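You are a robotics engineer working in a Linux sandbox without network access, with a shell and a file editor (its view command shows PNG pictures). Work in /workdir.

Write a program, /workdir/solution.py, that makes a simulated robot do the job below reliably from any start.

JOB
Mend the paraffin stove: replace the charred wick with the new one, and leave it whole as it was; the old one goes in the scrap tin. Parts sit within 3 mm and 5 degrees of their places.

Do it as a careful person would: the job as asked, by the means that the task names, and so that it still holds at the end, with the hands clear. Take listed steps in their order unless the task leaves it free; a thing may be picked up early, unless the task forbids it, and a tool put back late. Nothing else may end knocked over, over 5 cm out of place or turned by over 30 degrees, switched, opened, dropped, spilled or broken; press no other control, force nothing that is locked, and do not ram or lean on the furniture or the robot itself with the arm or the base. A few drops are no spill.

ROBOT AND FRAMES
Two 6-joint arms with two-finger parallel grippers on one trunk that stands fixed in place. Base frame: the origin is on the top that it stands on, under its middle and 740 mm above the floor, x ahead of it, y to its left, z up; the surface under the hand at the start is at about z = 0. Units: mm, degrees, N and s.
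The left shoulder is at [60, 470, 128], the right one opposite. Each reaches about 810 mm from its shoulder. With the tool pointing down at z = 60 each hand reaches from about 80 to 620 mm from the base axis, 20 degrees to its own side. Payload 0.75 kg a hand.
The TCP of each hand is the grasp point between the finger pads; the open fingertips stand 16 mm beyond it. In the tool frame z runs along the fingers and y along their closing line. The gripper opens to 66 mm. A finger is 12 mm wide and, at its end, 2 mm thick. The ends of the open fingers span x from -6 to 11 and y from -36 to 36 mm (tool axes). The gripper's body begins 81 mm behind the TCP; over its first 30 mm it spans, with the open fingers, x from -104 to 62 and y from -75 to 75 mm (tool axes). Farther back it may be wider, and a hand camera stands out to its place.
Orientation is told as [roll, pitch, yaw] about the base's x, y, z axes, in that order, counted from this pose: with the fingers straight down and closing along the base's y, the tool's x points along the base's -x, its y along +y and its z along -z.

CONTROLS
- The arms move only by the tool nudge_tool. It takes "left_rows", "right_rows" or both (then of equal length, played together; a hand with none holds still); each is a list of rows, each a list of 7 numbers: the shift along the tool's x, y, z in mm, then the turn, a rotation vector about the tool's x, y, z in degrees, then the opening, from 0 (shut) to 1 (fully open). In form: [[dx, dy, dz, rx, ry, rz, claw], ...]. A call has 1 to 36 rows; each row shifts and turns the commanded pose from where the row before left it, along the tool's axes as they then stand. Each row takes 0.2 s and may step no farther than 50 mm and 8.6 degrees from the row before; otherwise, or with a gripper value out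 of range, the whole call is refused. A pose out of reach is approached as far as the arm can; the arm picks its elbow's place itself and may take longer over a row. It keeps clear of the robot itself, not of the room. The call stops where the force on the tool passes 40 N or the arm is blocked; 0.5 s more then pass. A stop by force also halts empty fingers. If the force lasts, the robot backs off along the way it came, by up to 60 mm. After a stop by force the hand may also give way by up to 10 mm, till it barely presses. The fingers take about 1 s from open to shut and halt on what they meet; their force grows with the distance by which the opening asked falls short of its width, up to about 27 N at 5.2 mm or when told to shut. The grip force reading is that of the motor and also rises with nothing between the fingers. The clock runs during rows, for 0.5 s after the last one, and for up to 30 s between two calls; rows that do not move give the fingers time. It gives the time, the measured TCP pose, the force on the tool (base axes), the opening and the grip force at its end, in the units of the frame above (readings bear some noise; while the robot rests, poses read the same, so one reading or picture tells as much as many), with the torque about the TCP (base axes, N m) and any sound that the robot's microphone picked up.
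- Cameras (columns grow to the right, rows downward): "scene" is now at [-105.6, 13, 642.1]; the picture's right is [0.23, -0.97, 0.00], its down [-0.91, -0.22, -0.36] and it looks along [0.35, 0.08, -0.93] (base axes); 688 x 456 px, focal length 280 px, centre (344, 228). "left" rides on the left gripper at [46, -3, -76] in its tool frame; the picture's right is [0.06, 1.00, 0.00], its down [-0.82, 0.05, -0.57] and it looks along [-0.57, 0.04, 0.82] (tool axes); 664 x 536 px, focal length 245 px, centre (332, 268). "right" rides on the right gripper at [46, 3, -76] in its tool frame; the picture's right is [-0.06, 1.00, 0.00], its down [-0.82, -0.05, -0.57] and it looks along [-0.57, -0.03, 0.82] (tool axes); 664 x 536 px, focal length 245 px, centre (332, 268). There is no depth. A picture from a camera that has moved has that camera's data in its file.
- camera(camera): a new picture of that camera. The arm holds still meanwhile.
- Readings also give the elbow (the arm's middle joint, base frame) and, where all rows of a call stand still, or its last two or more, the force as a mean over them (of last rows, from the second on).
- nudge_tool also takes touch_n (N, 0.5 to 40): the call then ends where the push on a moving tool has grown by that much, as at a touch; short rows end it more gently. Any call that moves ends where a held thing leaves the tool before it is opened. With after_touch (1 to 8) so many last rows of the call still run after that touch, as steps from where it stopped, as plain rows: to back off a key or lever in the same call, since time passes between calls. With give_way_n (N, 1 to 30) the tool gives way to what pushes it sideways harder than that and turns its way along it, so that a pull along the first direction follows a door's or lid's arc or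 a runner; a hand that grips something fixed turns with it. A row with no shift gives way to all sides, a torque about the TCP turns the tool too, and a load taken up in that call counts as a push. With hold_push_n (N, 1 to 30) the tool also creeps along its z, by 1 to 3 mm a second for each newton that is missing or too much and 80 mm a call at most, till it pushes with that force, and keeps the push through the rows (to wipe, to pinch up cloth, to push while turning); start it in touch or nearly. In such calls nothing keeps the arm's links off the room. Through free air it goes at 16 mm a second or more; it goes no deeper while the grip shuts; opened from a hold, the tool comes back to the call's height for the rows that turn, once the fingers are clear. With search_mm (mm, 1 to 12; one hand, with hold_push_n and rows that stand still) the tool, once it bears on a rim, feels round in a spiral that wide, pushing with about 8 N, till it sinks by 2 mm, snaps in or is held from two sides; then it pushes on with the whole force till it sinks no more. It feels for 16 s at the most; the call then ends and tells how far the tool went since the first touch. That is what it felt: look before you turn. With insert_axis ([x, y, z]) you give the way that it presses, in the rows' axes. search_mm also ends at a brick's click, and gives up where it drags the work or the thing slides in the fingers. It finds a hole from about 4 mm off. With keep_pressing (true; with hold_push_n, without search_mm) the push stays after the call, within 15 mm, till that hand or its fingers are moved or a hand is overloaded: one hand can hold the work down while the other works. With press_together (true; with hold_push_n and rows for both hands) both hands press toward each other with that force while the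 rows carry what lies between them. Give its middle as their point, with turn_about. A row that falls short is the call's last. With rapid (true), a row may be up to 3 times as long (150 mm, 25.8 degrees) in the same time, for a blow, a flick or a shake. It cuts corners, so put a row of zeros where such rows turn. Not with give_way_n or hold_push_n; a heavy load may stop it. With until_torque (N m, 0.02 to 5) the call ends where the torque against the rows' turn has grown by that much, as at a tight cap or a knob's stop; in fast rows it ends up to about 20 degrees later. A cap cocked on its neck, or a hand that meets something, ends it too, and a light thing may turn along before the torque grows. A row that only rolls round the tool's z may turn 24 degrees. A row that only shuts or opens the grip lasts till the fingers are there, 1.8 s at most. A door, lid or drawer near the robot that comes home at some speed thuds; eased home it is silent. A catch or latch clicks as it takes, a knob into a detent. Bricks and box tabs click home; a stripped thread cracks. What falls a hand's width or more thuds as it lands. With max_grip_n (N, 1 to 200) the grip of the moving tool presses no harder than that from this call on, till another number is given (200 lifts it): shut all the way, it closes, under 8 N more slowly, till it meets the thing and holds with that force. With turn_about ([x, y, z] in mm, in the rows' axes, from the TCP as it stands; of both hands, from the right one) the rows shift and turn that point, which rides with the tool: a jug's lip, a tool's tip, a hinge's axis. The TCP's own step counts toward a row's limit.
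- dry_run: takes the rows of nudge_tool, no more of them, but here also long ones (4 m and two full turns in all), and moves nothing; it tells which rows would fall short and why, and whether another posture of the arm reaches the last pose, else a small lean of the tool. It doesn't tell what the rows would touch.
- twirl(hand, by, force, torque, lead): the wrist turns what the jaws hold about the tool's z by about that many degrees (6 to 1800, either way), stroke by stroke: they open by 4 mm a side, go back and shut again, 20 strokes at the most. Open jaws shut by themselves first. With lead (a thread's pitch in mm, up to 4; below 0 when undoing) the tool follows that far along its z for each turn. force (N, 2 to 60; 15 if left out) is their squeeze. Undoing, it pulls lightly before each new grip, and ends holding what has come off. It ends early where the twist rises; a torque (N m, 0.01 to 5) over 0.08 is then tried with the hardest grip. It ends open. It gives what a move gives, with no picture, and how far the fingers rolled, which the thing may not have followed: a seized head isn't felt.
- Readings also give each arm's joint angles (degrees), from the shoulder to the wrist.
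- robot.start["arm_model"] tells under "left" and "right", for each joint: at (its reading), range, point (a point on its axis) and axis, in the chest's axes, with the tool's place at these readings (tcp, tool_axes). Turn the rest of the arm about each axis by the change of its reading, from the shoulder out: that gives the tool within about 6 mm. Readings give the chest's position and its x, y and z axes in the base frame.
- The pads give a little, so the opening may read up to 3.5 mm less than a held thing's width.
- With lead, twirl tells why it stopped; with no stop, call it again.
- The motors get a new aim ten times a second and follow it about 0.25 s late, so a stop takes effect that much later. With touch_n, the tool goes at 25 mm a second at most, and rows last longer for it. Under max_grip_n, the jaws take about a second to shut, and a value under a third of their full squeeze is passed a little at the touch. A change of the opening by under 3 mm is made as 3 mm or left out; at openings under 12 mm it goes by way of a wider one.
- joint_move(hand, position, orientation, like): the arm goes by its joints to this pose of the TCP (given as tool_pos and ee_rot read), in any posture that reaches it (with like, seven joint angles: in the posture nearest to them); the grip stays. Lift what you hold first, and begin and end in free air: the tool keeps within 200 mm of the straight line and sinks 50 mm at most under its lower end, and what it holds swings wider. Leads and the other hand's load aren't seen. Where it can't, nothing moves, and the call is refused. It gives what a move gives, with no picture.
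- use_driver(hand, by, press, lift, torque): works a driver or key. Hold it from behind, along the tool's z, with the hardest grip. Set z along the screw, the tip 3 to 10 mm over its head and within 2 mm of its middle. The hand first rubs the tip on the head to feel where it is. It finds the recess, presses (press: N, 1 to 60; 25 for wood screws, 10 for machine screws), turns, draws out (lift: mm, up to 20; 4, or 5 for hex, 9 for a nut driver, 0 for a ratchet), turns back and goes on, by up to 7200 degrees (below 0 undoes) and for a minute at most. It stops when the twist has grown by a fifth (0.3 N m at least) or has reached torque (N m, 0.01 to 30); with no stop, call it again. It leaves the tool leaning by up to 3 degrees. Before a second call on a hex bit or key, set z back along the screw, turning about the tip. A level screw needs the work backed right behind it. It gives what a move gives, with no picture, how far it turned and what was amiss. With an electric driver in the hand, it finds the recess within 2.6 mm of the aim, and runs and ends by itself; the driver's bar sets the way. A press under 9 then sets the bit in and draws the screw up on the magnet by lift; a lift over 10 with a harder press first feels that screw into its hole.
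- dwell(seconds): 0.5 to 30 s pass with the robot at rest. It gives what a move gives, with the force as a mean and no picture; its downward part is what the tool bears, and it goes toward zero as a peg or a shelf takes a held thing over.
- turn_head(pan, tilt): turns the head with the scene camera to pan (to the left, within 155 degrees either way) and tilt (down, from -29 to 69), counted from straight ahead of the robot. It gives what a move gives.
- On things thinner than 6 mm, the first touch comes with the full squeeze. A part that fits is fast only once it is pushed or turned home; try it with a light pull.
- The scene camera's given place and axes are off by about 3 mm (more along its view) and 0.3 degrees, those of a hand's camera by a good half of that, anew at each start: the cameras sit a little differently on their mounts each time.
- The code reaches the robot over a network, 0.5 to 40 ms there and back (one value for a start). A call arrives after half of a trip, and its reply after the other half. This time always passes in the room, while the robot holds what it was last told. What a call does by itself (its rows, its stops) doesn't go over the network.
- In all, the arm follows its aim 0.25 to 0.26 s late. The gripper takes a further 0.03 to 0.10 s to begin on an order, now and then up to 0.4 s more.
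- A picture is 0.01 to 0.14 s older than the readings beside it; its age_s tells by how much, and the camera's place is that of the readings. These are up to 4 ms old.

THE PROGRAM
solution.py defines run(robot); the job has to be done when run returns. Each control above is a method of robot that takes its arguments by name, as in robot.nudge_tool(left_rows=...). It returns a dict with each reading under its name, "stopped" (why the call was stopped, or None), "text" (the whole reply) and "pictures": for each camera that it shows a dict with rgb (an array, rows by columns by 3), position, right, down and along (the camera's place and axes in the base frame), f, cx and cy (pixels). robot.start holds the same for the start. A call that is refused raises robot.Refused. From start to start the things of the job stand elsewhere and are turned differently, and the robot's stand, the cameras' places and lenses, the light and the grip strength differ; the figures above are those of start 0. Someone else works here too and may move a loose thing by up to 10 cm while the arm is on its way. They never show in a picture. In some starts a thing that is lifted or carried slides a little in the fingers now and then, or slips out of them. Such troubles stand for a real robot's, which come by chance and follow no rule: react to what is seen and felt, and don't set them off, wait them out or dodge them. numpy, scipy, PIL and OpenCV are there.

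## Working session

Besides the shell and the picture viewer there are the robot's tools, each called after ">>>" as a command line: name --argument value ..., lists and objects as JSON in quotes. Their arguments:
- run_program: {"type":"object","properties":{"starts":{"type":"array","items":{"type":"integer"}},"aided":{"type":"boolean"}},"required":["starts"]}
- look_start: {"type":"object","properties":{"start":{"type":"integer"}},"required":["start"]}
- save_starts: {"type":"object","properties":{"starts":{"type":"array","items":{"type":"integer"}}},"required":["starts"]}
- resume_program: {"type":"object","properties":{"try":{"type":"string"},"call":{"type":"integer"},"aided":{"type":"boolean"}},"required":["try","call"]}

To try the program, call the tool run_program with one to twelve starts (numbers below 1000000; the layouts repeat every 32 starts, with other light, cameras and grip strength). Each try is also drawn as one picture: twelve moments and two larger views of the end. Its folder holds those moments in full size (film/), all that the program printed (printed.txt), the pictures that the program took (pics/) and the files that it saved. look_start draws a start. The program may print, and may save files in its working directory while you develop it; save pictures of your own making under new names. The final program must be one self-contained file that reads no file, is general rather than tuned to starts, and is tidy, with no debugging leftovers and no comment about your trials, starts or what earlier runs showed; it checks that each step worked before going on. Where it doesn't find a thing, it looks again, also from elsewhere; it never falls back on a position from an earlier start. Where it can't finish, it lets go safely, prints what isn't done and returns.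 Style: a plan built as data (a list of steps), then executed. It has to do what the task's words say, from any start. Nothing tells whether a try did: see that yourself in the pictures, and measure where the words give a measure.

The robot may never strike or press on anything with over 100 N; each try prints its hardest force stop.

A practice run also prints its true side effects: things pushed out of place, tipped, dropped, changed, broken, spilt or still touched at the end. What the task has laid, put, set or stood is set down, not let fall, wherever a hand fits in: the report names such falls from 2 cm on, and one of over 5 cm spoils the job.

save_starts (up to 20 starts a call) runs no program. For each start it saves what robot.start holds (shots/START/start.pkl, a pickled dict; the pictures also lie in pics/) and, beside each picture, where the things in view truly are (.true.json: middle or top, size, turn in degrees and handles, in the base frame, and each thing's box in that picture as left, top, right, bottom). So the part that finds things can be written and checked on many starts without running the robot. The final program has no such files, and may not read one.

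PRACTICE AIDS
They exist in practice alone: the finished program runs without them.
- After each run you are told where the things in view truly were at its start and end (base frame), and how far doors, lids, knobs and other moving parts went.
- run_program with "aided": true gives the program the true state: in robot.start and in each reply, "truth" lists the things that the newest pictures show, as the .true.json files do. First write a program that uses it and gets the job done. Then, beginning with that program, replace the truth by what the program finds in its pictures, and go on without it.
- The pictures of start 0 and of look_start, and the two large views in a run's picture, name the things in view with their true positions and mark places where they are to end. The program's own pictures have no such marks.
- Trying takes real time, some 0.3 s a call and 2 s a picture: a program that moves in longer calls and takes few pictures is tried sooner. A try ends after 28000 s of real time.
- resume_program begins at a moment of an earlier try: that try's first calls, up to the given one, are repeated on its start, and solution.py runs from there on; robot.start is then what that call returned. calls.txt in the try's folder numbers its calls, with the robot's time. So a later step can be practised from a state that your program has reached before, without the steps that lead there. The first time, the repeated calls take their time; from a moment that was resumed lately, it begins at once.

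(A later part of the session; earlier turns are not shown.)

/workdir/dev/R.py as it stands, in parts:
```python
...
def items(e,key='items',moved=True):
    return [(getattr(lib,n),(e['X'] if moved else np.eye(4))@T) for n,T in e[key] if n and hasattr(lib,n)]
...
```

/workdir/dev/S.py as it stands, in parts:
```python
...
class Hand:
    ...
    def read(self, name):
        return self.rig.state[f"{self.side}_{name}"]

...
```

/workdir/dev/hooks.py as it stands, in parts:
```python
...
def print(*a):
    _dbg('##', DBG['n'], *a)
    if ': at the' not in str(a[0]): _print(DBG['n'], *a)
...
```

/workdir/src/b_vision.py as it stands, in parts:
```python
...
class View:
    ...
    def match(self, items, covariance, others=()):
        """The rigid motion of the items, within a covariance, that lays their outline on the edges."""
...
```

```bash
cd /workdir && awk '/^== [0-9]+ drum->stove/{f=1} f' runs/040_start48464/debug.txt | grep -v "'scene'" | cut -c1-200 | head -170
```

```text
== 689 drum->stove left cost 2.5 lean 35 az 49 32 from [519. 182.  -0.] goal [171.7 102.2  72. ] yaw -0
   689-691 l travel  pad [536.9 151.3 198.6] lag [ 2.3  2.7 -8.4] F [-11.  12.  -4.] gap 43.0
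        m347 (692, 'left') DRU sc 0.86 seen 0.73 sur 1.4 rot 0.5 d [ 1.85 -1.63 -1.17]
        m348 (692, 'left') DRU sc 0.86 seen 0.73 sur 0.0 rot 0.0 d [ 0.04 -0.01 -0.03]
   692-694 l settle  pad [534.2 147.6 187.5] lag [0. 0. 0.] F [ 15. -15.   4.] gap 43.0
        m349 (695, 'left') DRU sc 0.78 seen 0.73 sur 0.1 rot 0.1 d [ 0.15  0.11 -0.3 ]
        m350 (695, 'left') DRU sc 0.78 seen 0.73 sur 0.0 rot 0.0 d [0.01 0.   0.  ]
   695-698 l creep True pad [534.  148.4 160.6] lag [ 1.4 -1.1 -5.4] F [ 4. -4.  4.] gap 43.0
        m351 (699, 'left') DRU sc 0.82 seen 0.62 sur 0.6 rot 0.1 d [-0.26 -0.53 -0.14]
   699-700 l set_gap  pad [533.4 148.1 160.4] lag [-0.5 -0.4 -0.6] F [ 4. -6.  4.] gap 23.1
   700-703 l slide False pad [533.1 148.5 166.1] lag [ -2.1   0.7 -12.7] F [-11.  12.  -7.] gap 23.1 load [515.7 183.7   6.3] tilt [ 0.7 -0.7] yaw 59
   703-705 l shake  pad [532.3 148.5 167.6] lag [ -2.8   0.7 -11.2] F [ 5. -5. -7.] gap 23.1 load [514.5 183.5   7.9] tilt [ 0.8 -0.7] yaw 60
   705-708 l slide True pad [531.1 147.6 180.8] lag [ -3.3  -0.8 -11. ] F [ 3. -2. -8.] gap 23.1 load [513.4 182.9  21.2] tilt [ 0.9 -0.8] yaw 59
        m352 (709, 'left') DRU sc 0.85 seen 0.49 sur 0.2 rot 0.4 d [1.26 0.64 0.65]
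   708-709 l sight_load  pad [531.1 147.6 180.7] lag [ -3.3  -0.8 -11. ] F [ 3. -2. -8.] gap 23.1 load [513.7 184.5  21.4] tilt [ 0.8 -1.1] yaw 59
   709-711 l travel  pad [143.5  74.2 399.1] lag [-7.2  2.3 -1.1] F [ -1. -13.   9.] gap 23.1 load [167.8 103.6 239.2] tilt [-1.   0.2] yaw -0
   711-712 r set_gap  pad [ 250.3 -422.7  338.4] lag [-0.7 -3.2 -1. ] F [ 1. -1. -4.] gap 65.7
   712-713 r travel  pad [144.5 -31.1 184.8] lag [-1.5 -0.7 -5.8] F [-2. -7. -1.] gap 65.7
        m353 (714, 'right') TAN+WIC+COL+INN+OUT+SPR sc 0.68 seen 1.00 sur 0.8 rot 0.1 d [-0.39  0.78 -1.1 ]
        m354 (715, 'left') DRU sc 0.88 seen 0.48 sur 0.0 rot 0.1 d [0.28 0.13 0.24]
        m355 (716, 'right') TAN+WIC+COL+INN+OUT+SPR sc 0.67 seen 1.00 sur 2.1 rot 0.2 d [-0.87  0.09 -0.04]
        m356 (716, 'right') DRU sc 0.79 seen 0.81 sur 1.5 rot 1.1 d [ 3.06 -0.93  0.29]
   714-716 l sight_load  pad [140.2  71.6 396.9] lag [-7.3  2.  -1.3] F [ -0. -13.   9.] gap 23.1 load [164.6 104.4 237.6] tilt [-1.1 -1. ] yaw -0
   716-718 l settle  pad [149.2  73.4 393.7] lag [0. 0. 0.] F [ 0.  5. -6.] gap 23.1 load [170.7 102.2 233.2] tilt [-0.1  0.5] yaw -0
        m357 (720, 'left') DRU sc 0.87 seen 0.49 sur 0.0 rot 0.1 d [0.16 0.03 0.13]
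        m358 (721, 'right') TAN+WIC+COL+INN+OUT+SPR sc 0.72 seen 0.50 sur 1.4 rot 0.2 d [0.76 0.03 0.1 ]
        m359 (721, 'right') DRU sc 0.70 seen 1.00 sur 0.1 rot 0.3 d [1.25 0.44 0.59]
   719-721 l sight_load  pad [152.6  72.6 265.6] lag [ 0.4 -1.1 -1.8] F [ -0. -11.   3.] gap 23.1 load [173.  100.2 104.7] tilt [0.3 1. ] yaw -0
   721-727 l settle  pad [150.5  75.1 251.2] lag [0. 0. 0.] F [-0. -2.  2.] gap 23.1 load [171.7 101.7  90.3] tilt [0.  1.3] yaw -0
        m360 (728, 'left') DRU sc 0.86 seen 0.49 sur 0.0 rot 0.1 d [0.1  0.05 0.11]
        m361 (729, 'right') TAN+WIC+COL+INN+OUT+SPR sc 0.73 seen 0.45 sur 0.2 rot 0.1 d [0.12 0.   0.08]
        m362 (729, 'right') DRU sc 0.74 seen 1.00 sur 0.0 rot 0.1 d [-0.12 -0.38  0.35]
   727-729 l sight_load  pad [150.5  75.7 250.8] lag [0. 0. 0.] F [-0. -2.  2.] gap 23.1 load [172.2 101.8  89.8] tilt [-0.2  1.5] yaw -0
        m363 (736, 'left') DRU sc 0.86 seen 0.49 sur 0.0 rot 0.0 d [0.11 0.04 0.08]
        m364 (737, 'right') TAN+WIC+COL+INN+OUT+SPR sc 0.74 seen 0.44 sur 0.1 rot 0.0 d [ 0.05 -0.04  0.08]
        m365 (737, 'right') DRU sc 0.71 seen 1.00 sur 0.0 rot 0.1 d [ 0.13 -0.    0.23]
   735-737 l sight_load  pad [148.9  73.6 250.5] lag [-1.  -2.4  0.6] F [-0. -6. -1.] gap 23.1 load [170.7  99.6  89.5] tilt [-0.1  1.5] yaw -0
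        m366 (741, 'left') DRU sc 0.87 seen 0.49 sur 0.0 rot 0.0 d [0.04 0.03 0.06]
        m367 (742, 'right') TAN+WIC+COL+INN+OUT+SPR sc 0.74 seen 0.46 sur 0.1 rot 0.0 d [-0.03  0.    0.05]
        m368 (742, 'right') DRU sc 0.74 seen 1.00 sur 0.0 rot 0.1 d [ 0.16  0.21 -0.22]
   740-742 l sight_load  pad [150.   76.4 250.2] lag [0. 0. 0.] F [-0. -8. -1.] gap 23.1 load [171.7 102.5  89.2] tilt [-0.1  1.4] yaw -0
   721-742 l line_up True pad [150.   76.4 250.2] lag [0. 0. 0.] F [-0. -8. -1.] gap 23.1 load [171.7 102.5  89.2] tilt [-0.1  1.4] yaw -0
   742-746 l creep True pad [149.9  71.8 236.4] lag [ 0.3  1.8 -1.2] F [-1.  6. -3.] gap 23.1 load [171.5 103.1  76.3] tilt [-0.1 -0.4] yaw -0
        m369 (747, 'left') DRU sc 0.86 seen 0.49 sur 0.0 rot 0.1 d [-0.03  0.12  0.35]
        m370 (748, 'right') TAN+WIC+COL+INN+OUT+SPR sc 0.75 seen 0.43 sur 0.3 rot 0.1 d [ 0.04 -0.14  0.12]
        m371 (748, 'right') DRU sc 0.70 seen 0.78 sur 0.2 rot 0.7 d [-0.07 -0.67 -2.02]
   746-748 l sight_load  pad [150.   71.5 236.4] lag [ 0.3  1.8 -1.2] F [-1.  6. -3.] gap 23.1 load [171.4 100.7  75.9] tilt [-0.   0.3] yaw -0
   751-753 l creep True pad [150.3  72.  233.1] lag [-1.   0.9  0.9] F [-2.  7. -2.] gap 23.1 load [170.9 101.6  72.6] tilt [0.2 0.2] yaw -0
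        m372 (754, 'left') DRU sc 0.87 seen 0.49 sur 0.1 rot 0.4 d [-0.59  0.24  1.22]
        m373 (755, 'right') TAN+WIC+COL+INN+OUT+SPR sc 0.75 seen 0.42 sur 0.2 rot 0.0 d [ 0.02 -0.04  0.14]
        m374 (755, 'right') DRU sc 0.68 seen 0.77 sur 0.0 rot 0.2 d [-0.14  0.07 -0.3 ]
   753-755 l sight_load  pad [150.4  72.2 233.3] lag [-1.   0.9  0.9] F [-2.  7. -2.] gap 23.1 load [171.6 100.1  72.6] tilt [0.1 0.8] yaw -0
   756-760 l creep True pad [150.2  72.6 233.6] lag [-1.  -0.4  5.5] F [-0.  3.  4.] gap 23.1 load [172.   99.8  72.8] tilt [-0.2  1. ] yaw -0
        m375 (761, 'left') DRU sc 0.87 seen 0.49 sur 0.0 rot 0.1 d [ 0.05 -0.09 -0.22]
        m376 (762, 'right') TAN+WIC+COL+INN+OUT+SPR sc 0.75 seen 0.41 sur 0.1 rot 0.0 d [-0.03 -0.02  0.14]
        m377 (762, 'right') DRU sc 0.69 seen 0.77 sur 0.0 rot 0.1 d [ 0.36 -0.16 -0.19]
   760-762 l sight_load  pad [150.1  72.5 233.5] lag [-1.  -0.4  5.5] F [-0.  3.  4.] gap 23.1 load [171.6 100.   72.7] tilt [-0.   0.9] yaw -0
   765-767 l creep True pad [151.   72.4 233.4] lag [-1.6 -0.6  2.3] F [-3.  5.  1.] gap 23.1 load [171.8 100.2  72.5] tilt [0.2 0.9] yaw 0
        m378 (768, 'left') DRU sc 0.88 seen 0.49 sur 0.0 rot 0.1 d [-0.05 -0.09 -0.1 ]
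        m379 (769, 'right') TAN+WIC+COL+INN+OUT+SPR sc 0.74 seen 0.41 sur 0.0 rot 0.0 d [-0.02  0.08  0.1 ]
        m380 (769, 'right') DRU sc 0.70 seen 0.77 sur 0.0 rot 0.1 d [-0.03  0.09 -0.27]
   767-769 l sight_load  pad [151.   71.7 233.4] lag [-1.6 -0.6  2.3] F [-3.  5.  1.] gap 23.1 load [171.8 100.   72.6] tilt [0.2 0.7] yaw 0
   742-769 l push_home False pad [151.   71.7 233.4] lag [-1.6 -0.6  2.3] F [-3.  5.  1.] gap 23.1 load [171.8 100.   72.6] tilt [0.2 0.7] yaw 0
   769-770 l relax  pad [151.   71.5 233.3] lag [ 0.  -0.2 -0.1] F [-2. -4.  0.] gap 23.1 load [171.8  99.8  72.5] tilt [0.2 0.7] yaw 0
   770-773 l slide True pad [154.6  72.2 251.4] lag [ 4.3  3.1 -5.6] F [ 0.  9. -8.] gap 23.1 load [176.2 104.4  91.5] tilt [-0.2 -0.7] yaw 1
        m381 (774, 'left') DRU sc 0.86 seen 0.52 sur 0.8 rot 1.3 d [-2.33  0.54  3.31]
        m382 (775, 'right') TAN+WIC+COL+INN+OUT+SPR sc 0.74 seen 0.45 sur 0.1 rot 0.0 d [-0.09  0.12 -0.03]
        m383 (775, 'right') DRU sc 0.73 seen 1.00 sur 0.1 rot 0.3 d [0.63 0.69 1.89]
   773-775 l sight_load  pad [154.9  73.5 251.7] lag [ 4.3  3.1 -5.6] F [ 0.  9. -8.] gap 23.1 load [177.3 102.7  91.3] tilt [-0.4  0.3] yaw 0
   775-779 l settle  pad [149.3  73.8 249.5] lag [0. 0. 0.] F [ -0. -11.  -0.] gap 23.1 load [171.9 101.7  88.9] tilt [-0.3  0.7] yaw -0
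        m384 (780, 'left') DRU sc 0.87 seen 0.52 sur 0.0 rot 0.1 d [0.14 0.07 0.11]
        m385 (781, 'right') TAN+WIC+COL+INN+OUT+SPR sc 0.73 seen 0.45 sur 0.0 rot 0.0 d [-0.08  0.01 -0.02]
        m386 (781, 'right') DRU sc 0.74 seen 1.00 sur 0.0 rot 0.1 d [ 0.08 -0.06 -0.05]
   779-781 l sight_load  pad [149.1  73.9 249.5] lag [0. 0. 0.] F [ -0. -11.  -0.] gap 23.1 load [172.1 101.6  88.8] tilt [-0.4  0.8] yaw -0
        m387 (788, 'left') DRU sc 0.86 seen 0.52 sur 0.0 rot 0.1 d [0.17 0.04 0.04]
        m388 (789, 'right') TAN+WIC+COL+INN+OUT+SPR sc 0.73 seen 0.45 sur 0.0 rot 0.0 d [-0.01  0.05  0.09]
        m389 (789, 'right') DRU sc 0.75 seen 1.00 sur 0.0 rot 0.1 d [ 0.04 -0.39 -0.36]
   787-789 l sight_load  pad [149.   74.4 249.2] lag [ 0.4  0.3 -0. ] F [-0.  9. -7.] gap 23.1 load [172.2 102.3  88.6] tilt [-0.5  0.6] yaw -0
   775-789 l line_up True pad [149.   74.4 249.2] lag [ 0.4  0.3 -0. ] F [-0.  9. -7.] gap 23.1 load [172.2 102.3  88.6] tilt [-0.5  0.6] yaw -0
   789-794 l creep True pad [149.1  68.6 236.3] lag [ 0.3 -2.3  1.8] F [-1. -0.  2.] gap 23.1 load [172.1 100.7  76.5] tilt [-0.4 -0.8] yaw -0
        m390 (795, 'left') DRU sc 0.87 seen 0.52 sur 0.0 rot 0.1 d [0.19 0.08 0.1 ]
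        m391 (796, 'right') TAN+WIC+COL+INN+OUT+SPR sc 0.74 seen 0.41 sur 0.1 rot 0.0 d [ 0.02 -0.09 -0.02]
        m392 (796, 'right') DRU sc 0.71 seen 0.79 sur 0.1 rot 0.4 d [ 0.33 -0.38 -1.27]
   794-796 l sight_load  pad [149.   68.5 236.4] lag [ 0.3 -2.3  1.8] F [-1. -0.  2.] gap 23.1 load [171.9  99.5  76.4] tilt [-0.4 -0.5] yaw -0
   799-804 l creep False pad [149.4  69.3 233.5] lag [-3.1  0.4  7.1] F [-5.  2. 10.] gap 23.1 load [171.1 100.8  73.4] tilt [-0.  -0.6] yaw -0
        m393 (805, 'left') DRU sc 0.87 seen 0.52 sur 0.0 rot 0.1 d [-0.15  0.09  0.36]
        m394 (806, 'right') TAN+WIC+COL+INN+OUT+SPR sc 0.74 seen 0.42 sur 0.0 rot 0.0 d [-0.02 -0.04  0.05]
        m395 (806, 'right') DRU sc 0.67 seen 0.77 sur 0.0 rot 0.1 d [-0.19  0.27  0.06]
   804-806 l sight_load  pad [149.7  69.2 233.7] lag [-3.1  0.4  7.1] F [-5.  2. 10.] gap 23.1 load [171.6 100.5  73.6] tilt [-0.1 -0.5] yaw -0
   809-814 l creep False pad [151.3  69.8 233.7] lag [-1.2  2.9  7.7] F [-4.  9. 10.] gap 23.1 load [172.9 100.7  73.5] tilt [-0.  -0.3] yaw 0
        m396 (815, 'left') DRU sc 0.88 seen 0.53 sur 0.1 rot 0.4 d [-0.84 -0.48 -0.78]
        m397 (816, 'right') TAN+WIC+COL+INN+OUT+SPR sc 0.74 seen 0.41 sur 0.0 rot 0.0 d [-0.02 -0.04  0.07]
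        m398 (816, 'right') DRU sc 0.66 seen 0.77 sur 0.0 rot 0.2 d [ 0.03 -0.18 -0.67]
   814-816 l sight_load  pad [151.   69.5 233.7] lag [-1.2  2.9  7.7] F [-4.  9. 10.] gap 23.1 load [171.6 100.   73.3] tilt [ 0.3 -0.2] yaw 0
   819-823 l creep False pad [151.3  70.9 233.5] lag [-1.1  0.5  5.7] F [-4.  2. 14.] gap 23.1 load [171.8 101.1  73. ] tilt [ 0.3 -0. ] yaw 1
        m399 (824, 'left') DRU sc 0.88 seen 0.53 sur 0.1 rot 0.5 d [-1.16  0.05  0.9 ]
        m400 (825, 'right') TAN+WIC+COL+INN+OUT+SPR sc 0.75 seen 0.41 sur 0.1 rot 0.0 d [-0.04 -0.    0.02]
        m401 (825, 'right') DRU sc 0.67 seen 0.77 sur 0.0 rot 0.1 d [-0.06 -0.01 -0.17]
   823-825 l sight_load  pad [151.5  71.  233.6] lag [-1.1  0.5  5.7] F [-4.  2. 14.] gap 23.1 load [171.8  99.6  72.8] tilt [0.4 0.6] yaw 1
   789-825 l push_home False pad [151.5  71.  233.6] lag [-1.1  0.5  5.7] F [-4.  2. 14.] gap 23.1 load [171.8  99.6  72.8] tilt [0.4 0.6] yaw 1
   825-826 l relax  pad [151.7  70.9 233.7] lag [ 0.2 -0.1  0.1] F [-3. -2.  3.] gap 23.1 load [172.   99.5  72.9] tilt [0.4 0.6] yaw 1
   826-830 l slide True pad [159.5  70.8 250.6] lag [ 8.4  3.6 -9.6] F [ 0. 10. -8.] gap 23.1 load [180.6 106.3  91.3] tilt [ 0.  -1.9] yaw 1
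        m402 (831, 'left') DRU sc 0.88 seen 0.54 sur 0.5 rot 1.0 d [1.1  1.01 2.78]
        m403 (832, 'right') TAN+WIC+COL+INN+OUT+SPR sc 0.74 seen 0.47 sur 0.1 rot 0.0 d [-0.1   0.18  0.05]
        m404 (832, 'right') DRU sc 0.73 seen 1.00 sur 0.1 rot 0.5 d [0.82 0.7  1.77]
   830-832 l sight_load  pad [159.7  71.3 250.8] lag [ 8.4  3.6 -9.6] F [ 0. 10. -8.] gap 23.1 load [183.6 107.4  91.6] tilt [-0.8 -2.2] yaw 1
   832-839 l settle  pad [148.7  76.5 249.5] lag [-0.7  0.9 -0.7] F [ 0.  5. -5.] gap 23.1 load [171.1 103.4  88.3] tilt [-0.2  1. ] yaw -0
        m405 (840, 'left') DRU sc 0.86 seen 0.54 sur 0.0 rot 0.1 d [0.16 0.08 0.12]
        m406 (841, 'right') TAN+WIC+COL+INN+OUT+SPR sc 0.74 seen 0.45 sur 0.0 rot 0.0 d [ 0.01  0.01 -0.05]
        m407 (841, 'right') DRU sc 0.74 seen 1.00 sur 0.0 rot 0.1 d [0.26 0.04 0.11]
   839-841 l sight_load  pad [148.4  76.3 249.4] lag [-0.7  0.9 -0.7] F [ 0.  5. -5.] gap 23.1 load [171.3 103.5  88.4] tilt [-0.4  0.9] yaw -0
        m408 (847, 'left') DRU sc 0.86 seen 0.54 sur 0.0 rot 0.0 d [0.11 0.05 0.05]
        m409 (848, 'right') TAN+WIC+COL+INN+OUT+SPR sc 0.74 seen 0.45 sur 0.0 rot 0.0 d [-0.03  0.01 -0.04]
        m410 (848, 'right') DRU sc 0.74 seen 1.00 sur 0.0 rot 0.0 d [0.15 0.05 0.07]
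   846-848 l sight_load  pad [149.2  75.4 249.1] lag [0. 0. 0.] F [-0.  8. -6.] gap 23.1 load [172.1 102.8  88.1] tilt [-0.4  0.8] yaw 0
        m411 (854, 'left') DRU sc 0.86 seen 0.54 sur 0.0 rot 0.1 d [0.15 0.06 0.08]
        m412 (855, 'right') TAN+WIC+COL+INN+OUT+SPR sc 0.74 seen 0.45 sur 0.0 rot 0.0 d [-0.01  0.   -0.03]
        m413 (855, 'right') DRU sc 0.74 seen 1.00 sur 0.0 rot 0.1 d [ 0.22  0.04 -0.52]
   853-855 l sight_load  pad [149.2  74.6 250.8] lag [0. 0. 0.] F [ -0. -13.   2.] gap 23.1 load [172.  101.4  89.6] tilt [-0.4  1.1] yaw 0
        m414 (858, 'left') DRU sc 0.85 seen 0.54 sur 0.0 rot 0.0 d [0.06 0.04 0.06]
        m415 (859, 'right') TAN+WIC+COL+INN+OUT+SPR sc 0.74 seen 0.44 sur 0.0 rot 0.0 d [-0.02  0.01 -0.  ]
        m416 (859, 'right') DRU sc 0.76 seen 1.00 sur 0.0 rot 0.1 d [-0.23 -0.01  0.42]
   857-859 l sight_load  pad [149.   75.6 249.1] lag [0. 0. 0.] F [  0. -12.   2.] gap 23.1 load [172.  102.6  88. ] tilt [-0.4  1. ] yaw 0
   832-859 l line_up True pad [149.   75.6 249.1] lag [0. 0. 0.] F [  0. -12.   2.] gap 23.1 load [172.  102.6  88. ] tilt [-0.4  1. ] yaw 0
   859-863 l creep True pad [148.1  70.1 236. ] lag [-1.1  0.  -0.9] F [ 0. 10. -8.] gap 23.1 load [171.4 102.4  76. ] tilt [-0.5 -0.9] yaw -0
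        m417 (864, 'left') DRU sc 0.87 seen 0.54 sur 0.0 rot 0.2 d [0.12 0.24 0.52]
        m418 (865, 'right') TAN+WIC+COL+INN+OUT+SPR sc 0.75 seen 0.42 sur 0.1 rot 0.0 d [ 0.03 -0.07 -0.02]
        m419 (865, 'right') DRU sc 0.74 seen 0.78 sur 0.2 rot 0.5 d [ 0.4  -0.98 -1.6 ]
   863-865 l sight_load  pad [147.9  69.9 235.6] lag [-1.1  0.  -0.9] F [ 0. 10. -8.] gap 23.1 load [171.3 100.5  75.3] tilt [-0.5 -0.3] yaw -0
   868-874 l creep False pad [149.5  69.2 234. ] lag [-3.7 -0.7  8.1] F [-3. -4. 13.] gap 23.1 load [171.2 100.3  73.5] tilt [-0.  -0.4] yaw 1
        m420 (875, 'left') DRU sc 0.87 seen 0.54 sur 0.0 rot 0.1 d [ 0.07 -0.1  -0.34]
        m421 (876, 'right') TAN+WIC+COL+INN+OUT+SPR sc 0.73 seen 0.41 sur 0.0 rot 0.0 d [-0.05 -0.04 -0.  ]
        m422 (876, 'right') DRU sc 0.71 seen 0.77 sur 0.0 rot 0.2 d [-0.13 -0.11 -0.53]
   874-876 l sight_load  pad [149.4  69.  234. ] lag [-3.7 -0.7  8.1] F [-3. -4. 13.] gap 23.1 load [171.1 100.1  73.6] tilt [-0.1 -0.4] yaw 1
   879-884 l creep False pad [151.4  71.1 233.7] lag [-0.5  2.3  7.8] F [-5.  6. 10.] gap 23.1 load [171.8 101.4  72.9] tilt [ 0.3 -0. ] yaw 1
        m423 (885, 'left') DRU sc 0.86 seen 0.54 sur 0.1 rot 0.5 d [-1.32  0.05  0.95]
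        m424 (886, 'right') TAN+WIC+COL+INN+OUT+SPR sc 0.73 seen 0.41 sur 0.0 rot 0.0 d [-0.05  0.04  0.06]
        m425 (886, 'right') DRU sc 0.67 seen 0.77 sur 0.0 rot 0.0 d [ 0.04  0.1  -0.23]
   884-886 l sight_load  pad [151.5  70.9 233.8] lag [-0.5  2.3  7.8] F [-5.  6. 10.] gap 23.1 load [171.6  99.7  72.7] tilt [0.4 0.5] yaw 1
   889-893 l creep True pad [150.9  72.2 233.6] lag [-0.9 -0.5  5.2] F [-4. -8. 13.] gap 23.1 load [172.5 100.6  72.6] tilt [-0.1  0.6] yaw 1
        m426 (894, 'left') DRU sc 0.86 seen 0.54 sur 0.1 rot 0.4 d [-1.14 -0.42 -0.4 ]
        m427 (895, 'right') TAN+WIC+COL+INN+OUT+SPR sc 0.75 seen 0.41 sur 0.0 rot 0.0 d [-0.03  0.02  0.07]
        m428 (895, 'right') DRU sc 0.68 seen 0.77 sur 0.0 rot 0.1 d [-0.03  0.13 -0.03]
   893-895 l sight_load  pad [150.8  71.9 233.6] lag [-0.9 -0.5  5.2] F [-4. -8. 13.] gap 23.1 load [171.5 100.1  72.6] tilt [0.2 0.6] yaw 1
   859-895 l push_home False pad [150.8  71.9 233.6] lag [-0.9 -0.5  5.2] F [-4. -8. 13.] gap 23.1 load [171.5 100.1  72.6] tilt [0.2 0.6] yaw 1
   895-896 l relax  pad [150.9  71.9 233.7] lag [ 0.1 -0.   0.1] F [ -3. -13.   9.] gap 23.1 load [171.9  99.9  72.7] tilt [0.1 0.7] yaw 1
   896-901 l slide True pad [158.2  72.9 250.5] lag [  6.6   6.1 -11.6] F [-1. 10. -9.] gap 22.9 load [179.6 108.2  90.9] tilt [-0.1 -1.8] yaw 1
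        m429 (902, 'left') DRU sc 0.88 seen 0.53 sur 3.0 rot 2.3 d [5.25 1.81 3.98]
        m430 (903, 'right') TAN+WIC+COL+INN+OUT+SPR sc 0.72 seen 0.48 sur 0.1 rot 0.0 d [-0.11  0.16 -0.  ]
        m431 (903, 'right') DRU sc 0.72 seen 1.00 sur 0.1 rot 0.4 d [0.42 0.61 1.99]
   901-903 l sight_load  pad [158.6  73.9 250.6] lag [  6.6   6.1 -11.6] F [-1. 10. -9.] gap 22.9 load [186.7 111.8  91.4] tilt [-2.3 -2.8] yaw 1
   903-905 l settle  pad [149.4  75.7 250.2] lag [0. 0. 0.] F [  1. -13.   3.] gap 22.9 load [171.6 102.5  87.9] tilt [0.  0.9] yaw -0
        m432 (906, 'left') DRU sc 0.87 seen 0.53 sur 0.0 rot 0.0 d [0.05 0.04 0.08]
        m433 (907, 'right') TAN+WIC+COL+INN+OUT+SPR sc 0.73 seen 0.44 sur 0.0 rot 0.0 d [ 0.    0.03 -0.01]
        m434 (907, 'right') DRU sc 0.74 seen 1.00 sur 0.1 rot 0.1 d [ 0.45 -0.3  -0.29]
   905-907 l sight_load  pad [148.8  75.1 249.9] lag [0. 0. 0.] F [  1. -13.   3.] gap 22.9 load [171.4 102.2  87.6] tilt [-0.1  0.9] yaw -0
   903-907 l line_up True pad [148.8  75.1 249.9] lag [0. 0. 0.] F [  1. -13.   3.] gap 22.9 load [171.4 102.2  87.6] tilt [-0.1  0.9] yaw -0
   907-911 l creep True pad [148.9  71.7 237.2] lag [-0.2  0.9 -1.7] F [-3.  8. -6.] gap 22.9 load [171.3 102.6  75.6] tilt [-0.  -0.5] yaw -0
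        m435 (912, 'left') DRU sc 0.86 seen 0.53 sur 0.0 rot 0.3 d [-0.11  0.31  0.83]
        m436 (913, 'right') TAN+WIC+COL+INN+OUT+SPR sc 0.75 seen 0.42 sur 0.1 rot 0.0 d [ 0.01 -0.1  -0.01]
        m437 (913, 'right') DRU sc 0.66 seen 0.78 sur 0.1 rot 0.6 d [ 0.37 -0.45 -1.46]
   911-913 l sight_load  pad [149.2  71.6 237.3] lag [-0.2  0.9 -1.7] F [-3.  8. -6.] gap 22.9 load [171.4 100.5  75.3] tilt [0.1 0.2] yaw -0
   916-918 l creep True pad [150.2  72.5 234.9] lag [-1.4 -0.   1.2] F [-3.  9. -3.] gap 22.9 load [170.9 101.4  72.7] tilt [0.5 0.3] yaw 0
        m438 (919, 'left') DRU sc 0.87 seen 0.54 sur 0.1 rot 0.4 d [-0.39  0.29  0.95]
        m439 (920, 'right') TAN+WIC+COL+INN+OUT+SPR sc 0.75 seen 0.42 sur 0.0 rot 0.0 d [-0.04 -0.01  0.03]
        m440 (920, 'right') DRU sc 0.67 seen 0.77 sur 0.0 rot 0.1 d [-0.02  0.06 -0.16]
   918-920 l sight_load  pad [150.1  72.6 235. ] lag [-1.4 -0.   1.2] F [-3.  9. -3.] gap 22.9 load [171.6 100.3  72.7] tilt [0.2 0.7] yaw 0
   923-929 l creep True pad [150.4  72.9 235. ] lag [-1.1  1.2  8.3] F [-3.  1.  6.] gap 22.9 load [172.5 100.7  72.8] tilt [0.  0.6] yaw 0
        m441 (930, 'left') DRU sc 0.86 seen 0.54 sur 0.1 rot 0.3 d [-0.97 -0.34 -0.19]
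        m442 (931, 'right') TAN+WIC+COL+INN+OUT+SPR sc 0.75 seen 0.42 sur 0.3 rot 0.1 d [-0.33  0.04  0.08]
```

```bash
cd /workdir && cat > dev/near.py <<'E'
"""near failures: retries inside fit, and calls per step"""
import re,sys,glob,collections
S=collections.defaultdict(list)
for pre in sys.argv[1:]:
  for d in sorted(glob.glob(f'/workdir/runs/{pre}*')):
    try: L=open(d+'/debug.txt').read().split('\n')
    except FileNotFoundError: continue
    cur=None
    for l in L:
        m=re.match(r'== (\d+) (.*)->(\w+)',l)
        if m and (cur is None or cur['k']!=(m[2],m[3])):
            cur=dict(k=(m[2],m[3]),n0=int(m[1]),lu=0,ph=0,sh=0,run=d.split('/')[-1],last=[]); S[cur['k']].append(cur)
        if cur is None: continue
        if 'line_up False' in l: cur['lu']+=1
        if 'push_home False' in l: cur['ph']+=1
        if ' shake ' in l: cur['sh']+=1
        m=re.match(r'## (\d+) .*: at the',l)
        if m: cur['n']=int(m[1])-cur['n0']
for k,v in S.items():
    ns=sorted(c.get('n',0) for c in v)
    print(k,len(v),'median',ns[len(ns)//2],'max',ns[-3:])
    for c in v:
        if c['lu']+c['ph']>=1 or c.get('n',0)>2.2*ns[len(ns)//2]: print('     ',c['run'],c['n0'],'calls',c.get('n'),'line_up',c['lu'],'push',c['ph'],'shake',c['sh'])
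E
python3 dev/near.py 027 028 029 033 040
```

```text
('pan support', 'table') 43 median 34 max [39, 42, 55]
('drum', 'table') 43 median 48 max [58, 75, 75]
('flame spreader', 'table') 43 median 33 max [37, 38, 39]
('outer flame tube', 'table') 43 median 43 max [51, 51, 78]
('inner flame tube', 'table') 43 median 36 max [40, 40, 41]
('collar', 'table') 43 median 40 max [94, 121, 127]
      027_start199 241 calls 127 line_up 0 push 0 shake 4
      029_start23581 207 calls 91 line_up 0 push 0 shake 2
      040_start48464 248 calls 121 line_up 0 push 0 shake 2
      040_start50514 220 calls 94 line_up 0 push 0 shake 2
('charred wick', 'scrap') 43 median 37 max [42, 43, 50]
('new wick', 'stove') 43 median 49 max [65, 68, 75]
      027_start199 404 calls 75 line_up 1 push 0 shake 0
('collar', 'stove') 42 median 48 max [71, 86, 93]
      029_start16405 330 calls 86 line_up 0 push 1 shake 0
      040_start44364 349 calls 93 line_up 0 push 1 shake 0
('inner flame tube', 'stove') 42 median 44 max [63, 66, 67]
('outer flame tube', 'stove') 42 median 59 max [147, 159, 188]
      027_start57 444 calls 159 line_up 0 push 0 shake 0
      028_start10255 450 calls 143 line_up 0 push 0 shake 0
      028_start11280 450 calls 147 line_up 0 push 1 shake 0
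      028_start3075 430 calls 79 line_up 1 push 0 shake 0
      029_start22556 487 calls 120 line_up 1 push 0 shake 0
      040_start45389 433 calls 188 line_up 0 push 0 shake 0
      040_start51539 448 calls 132 line_up 0 push 0 shake 0
('flame spreader', 'stove') 42 median 40 max [54, 68, 70]
('drum', 'stove') 42 median 70 max [101, 212, 385]
      028_start11280 641 calls 101 line_up 1 push 0 shake 0
      029_start21531 593 calls 76 line_up 1 push 0 shake 0
      040_start48464 689 calls 385 line_up 0 push 5 shake 1
      040_start50514 591 calls 212 line_up 0 push 3 shake 0
('pan support', 'stove') 42 median 43 max [67, 68, 74]
```

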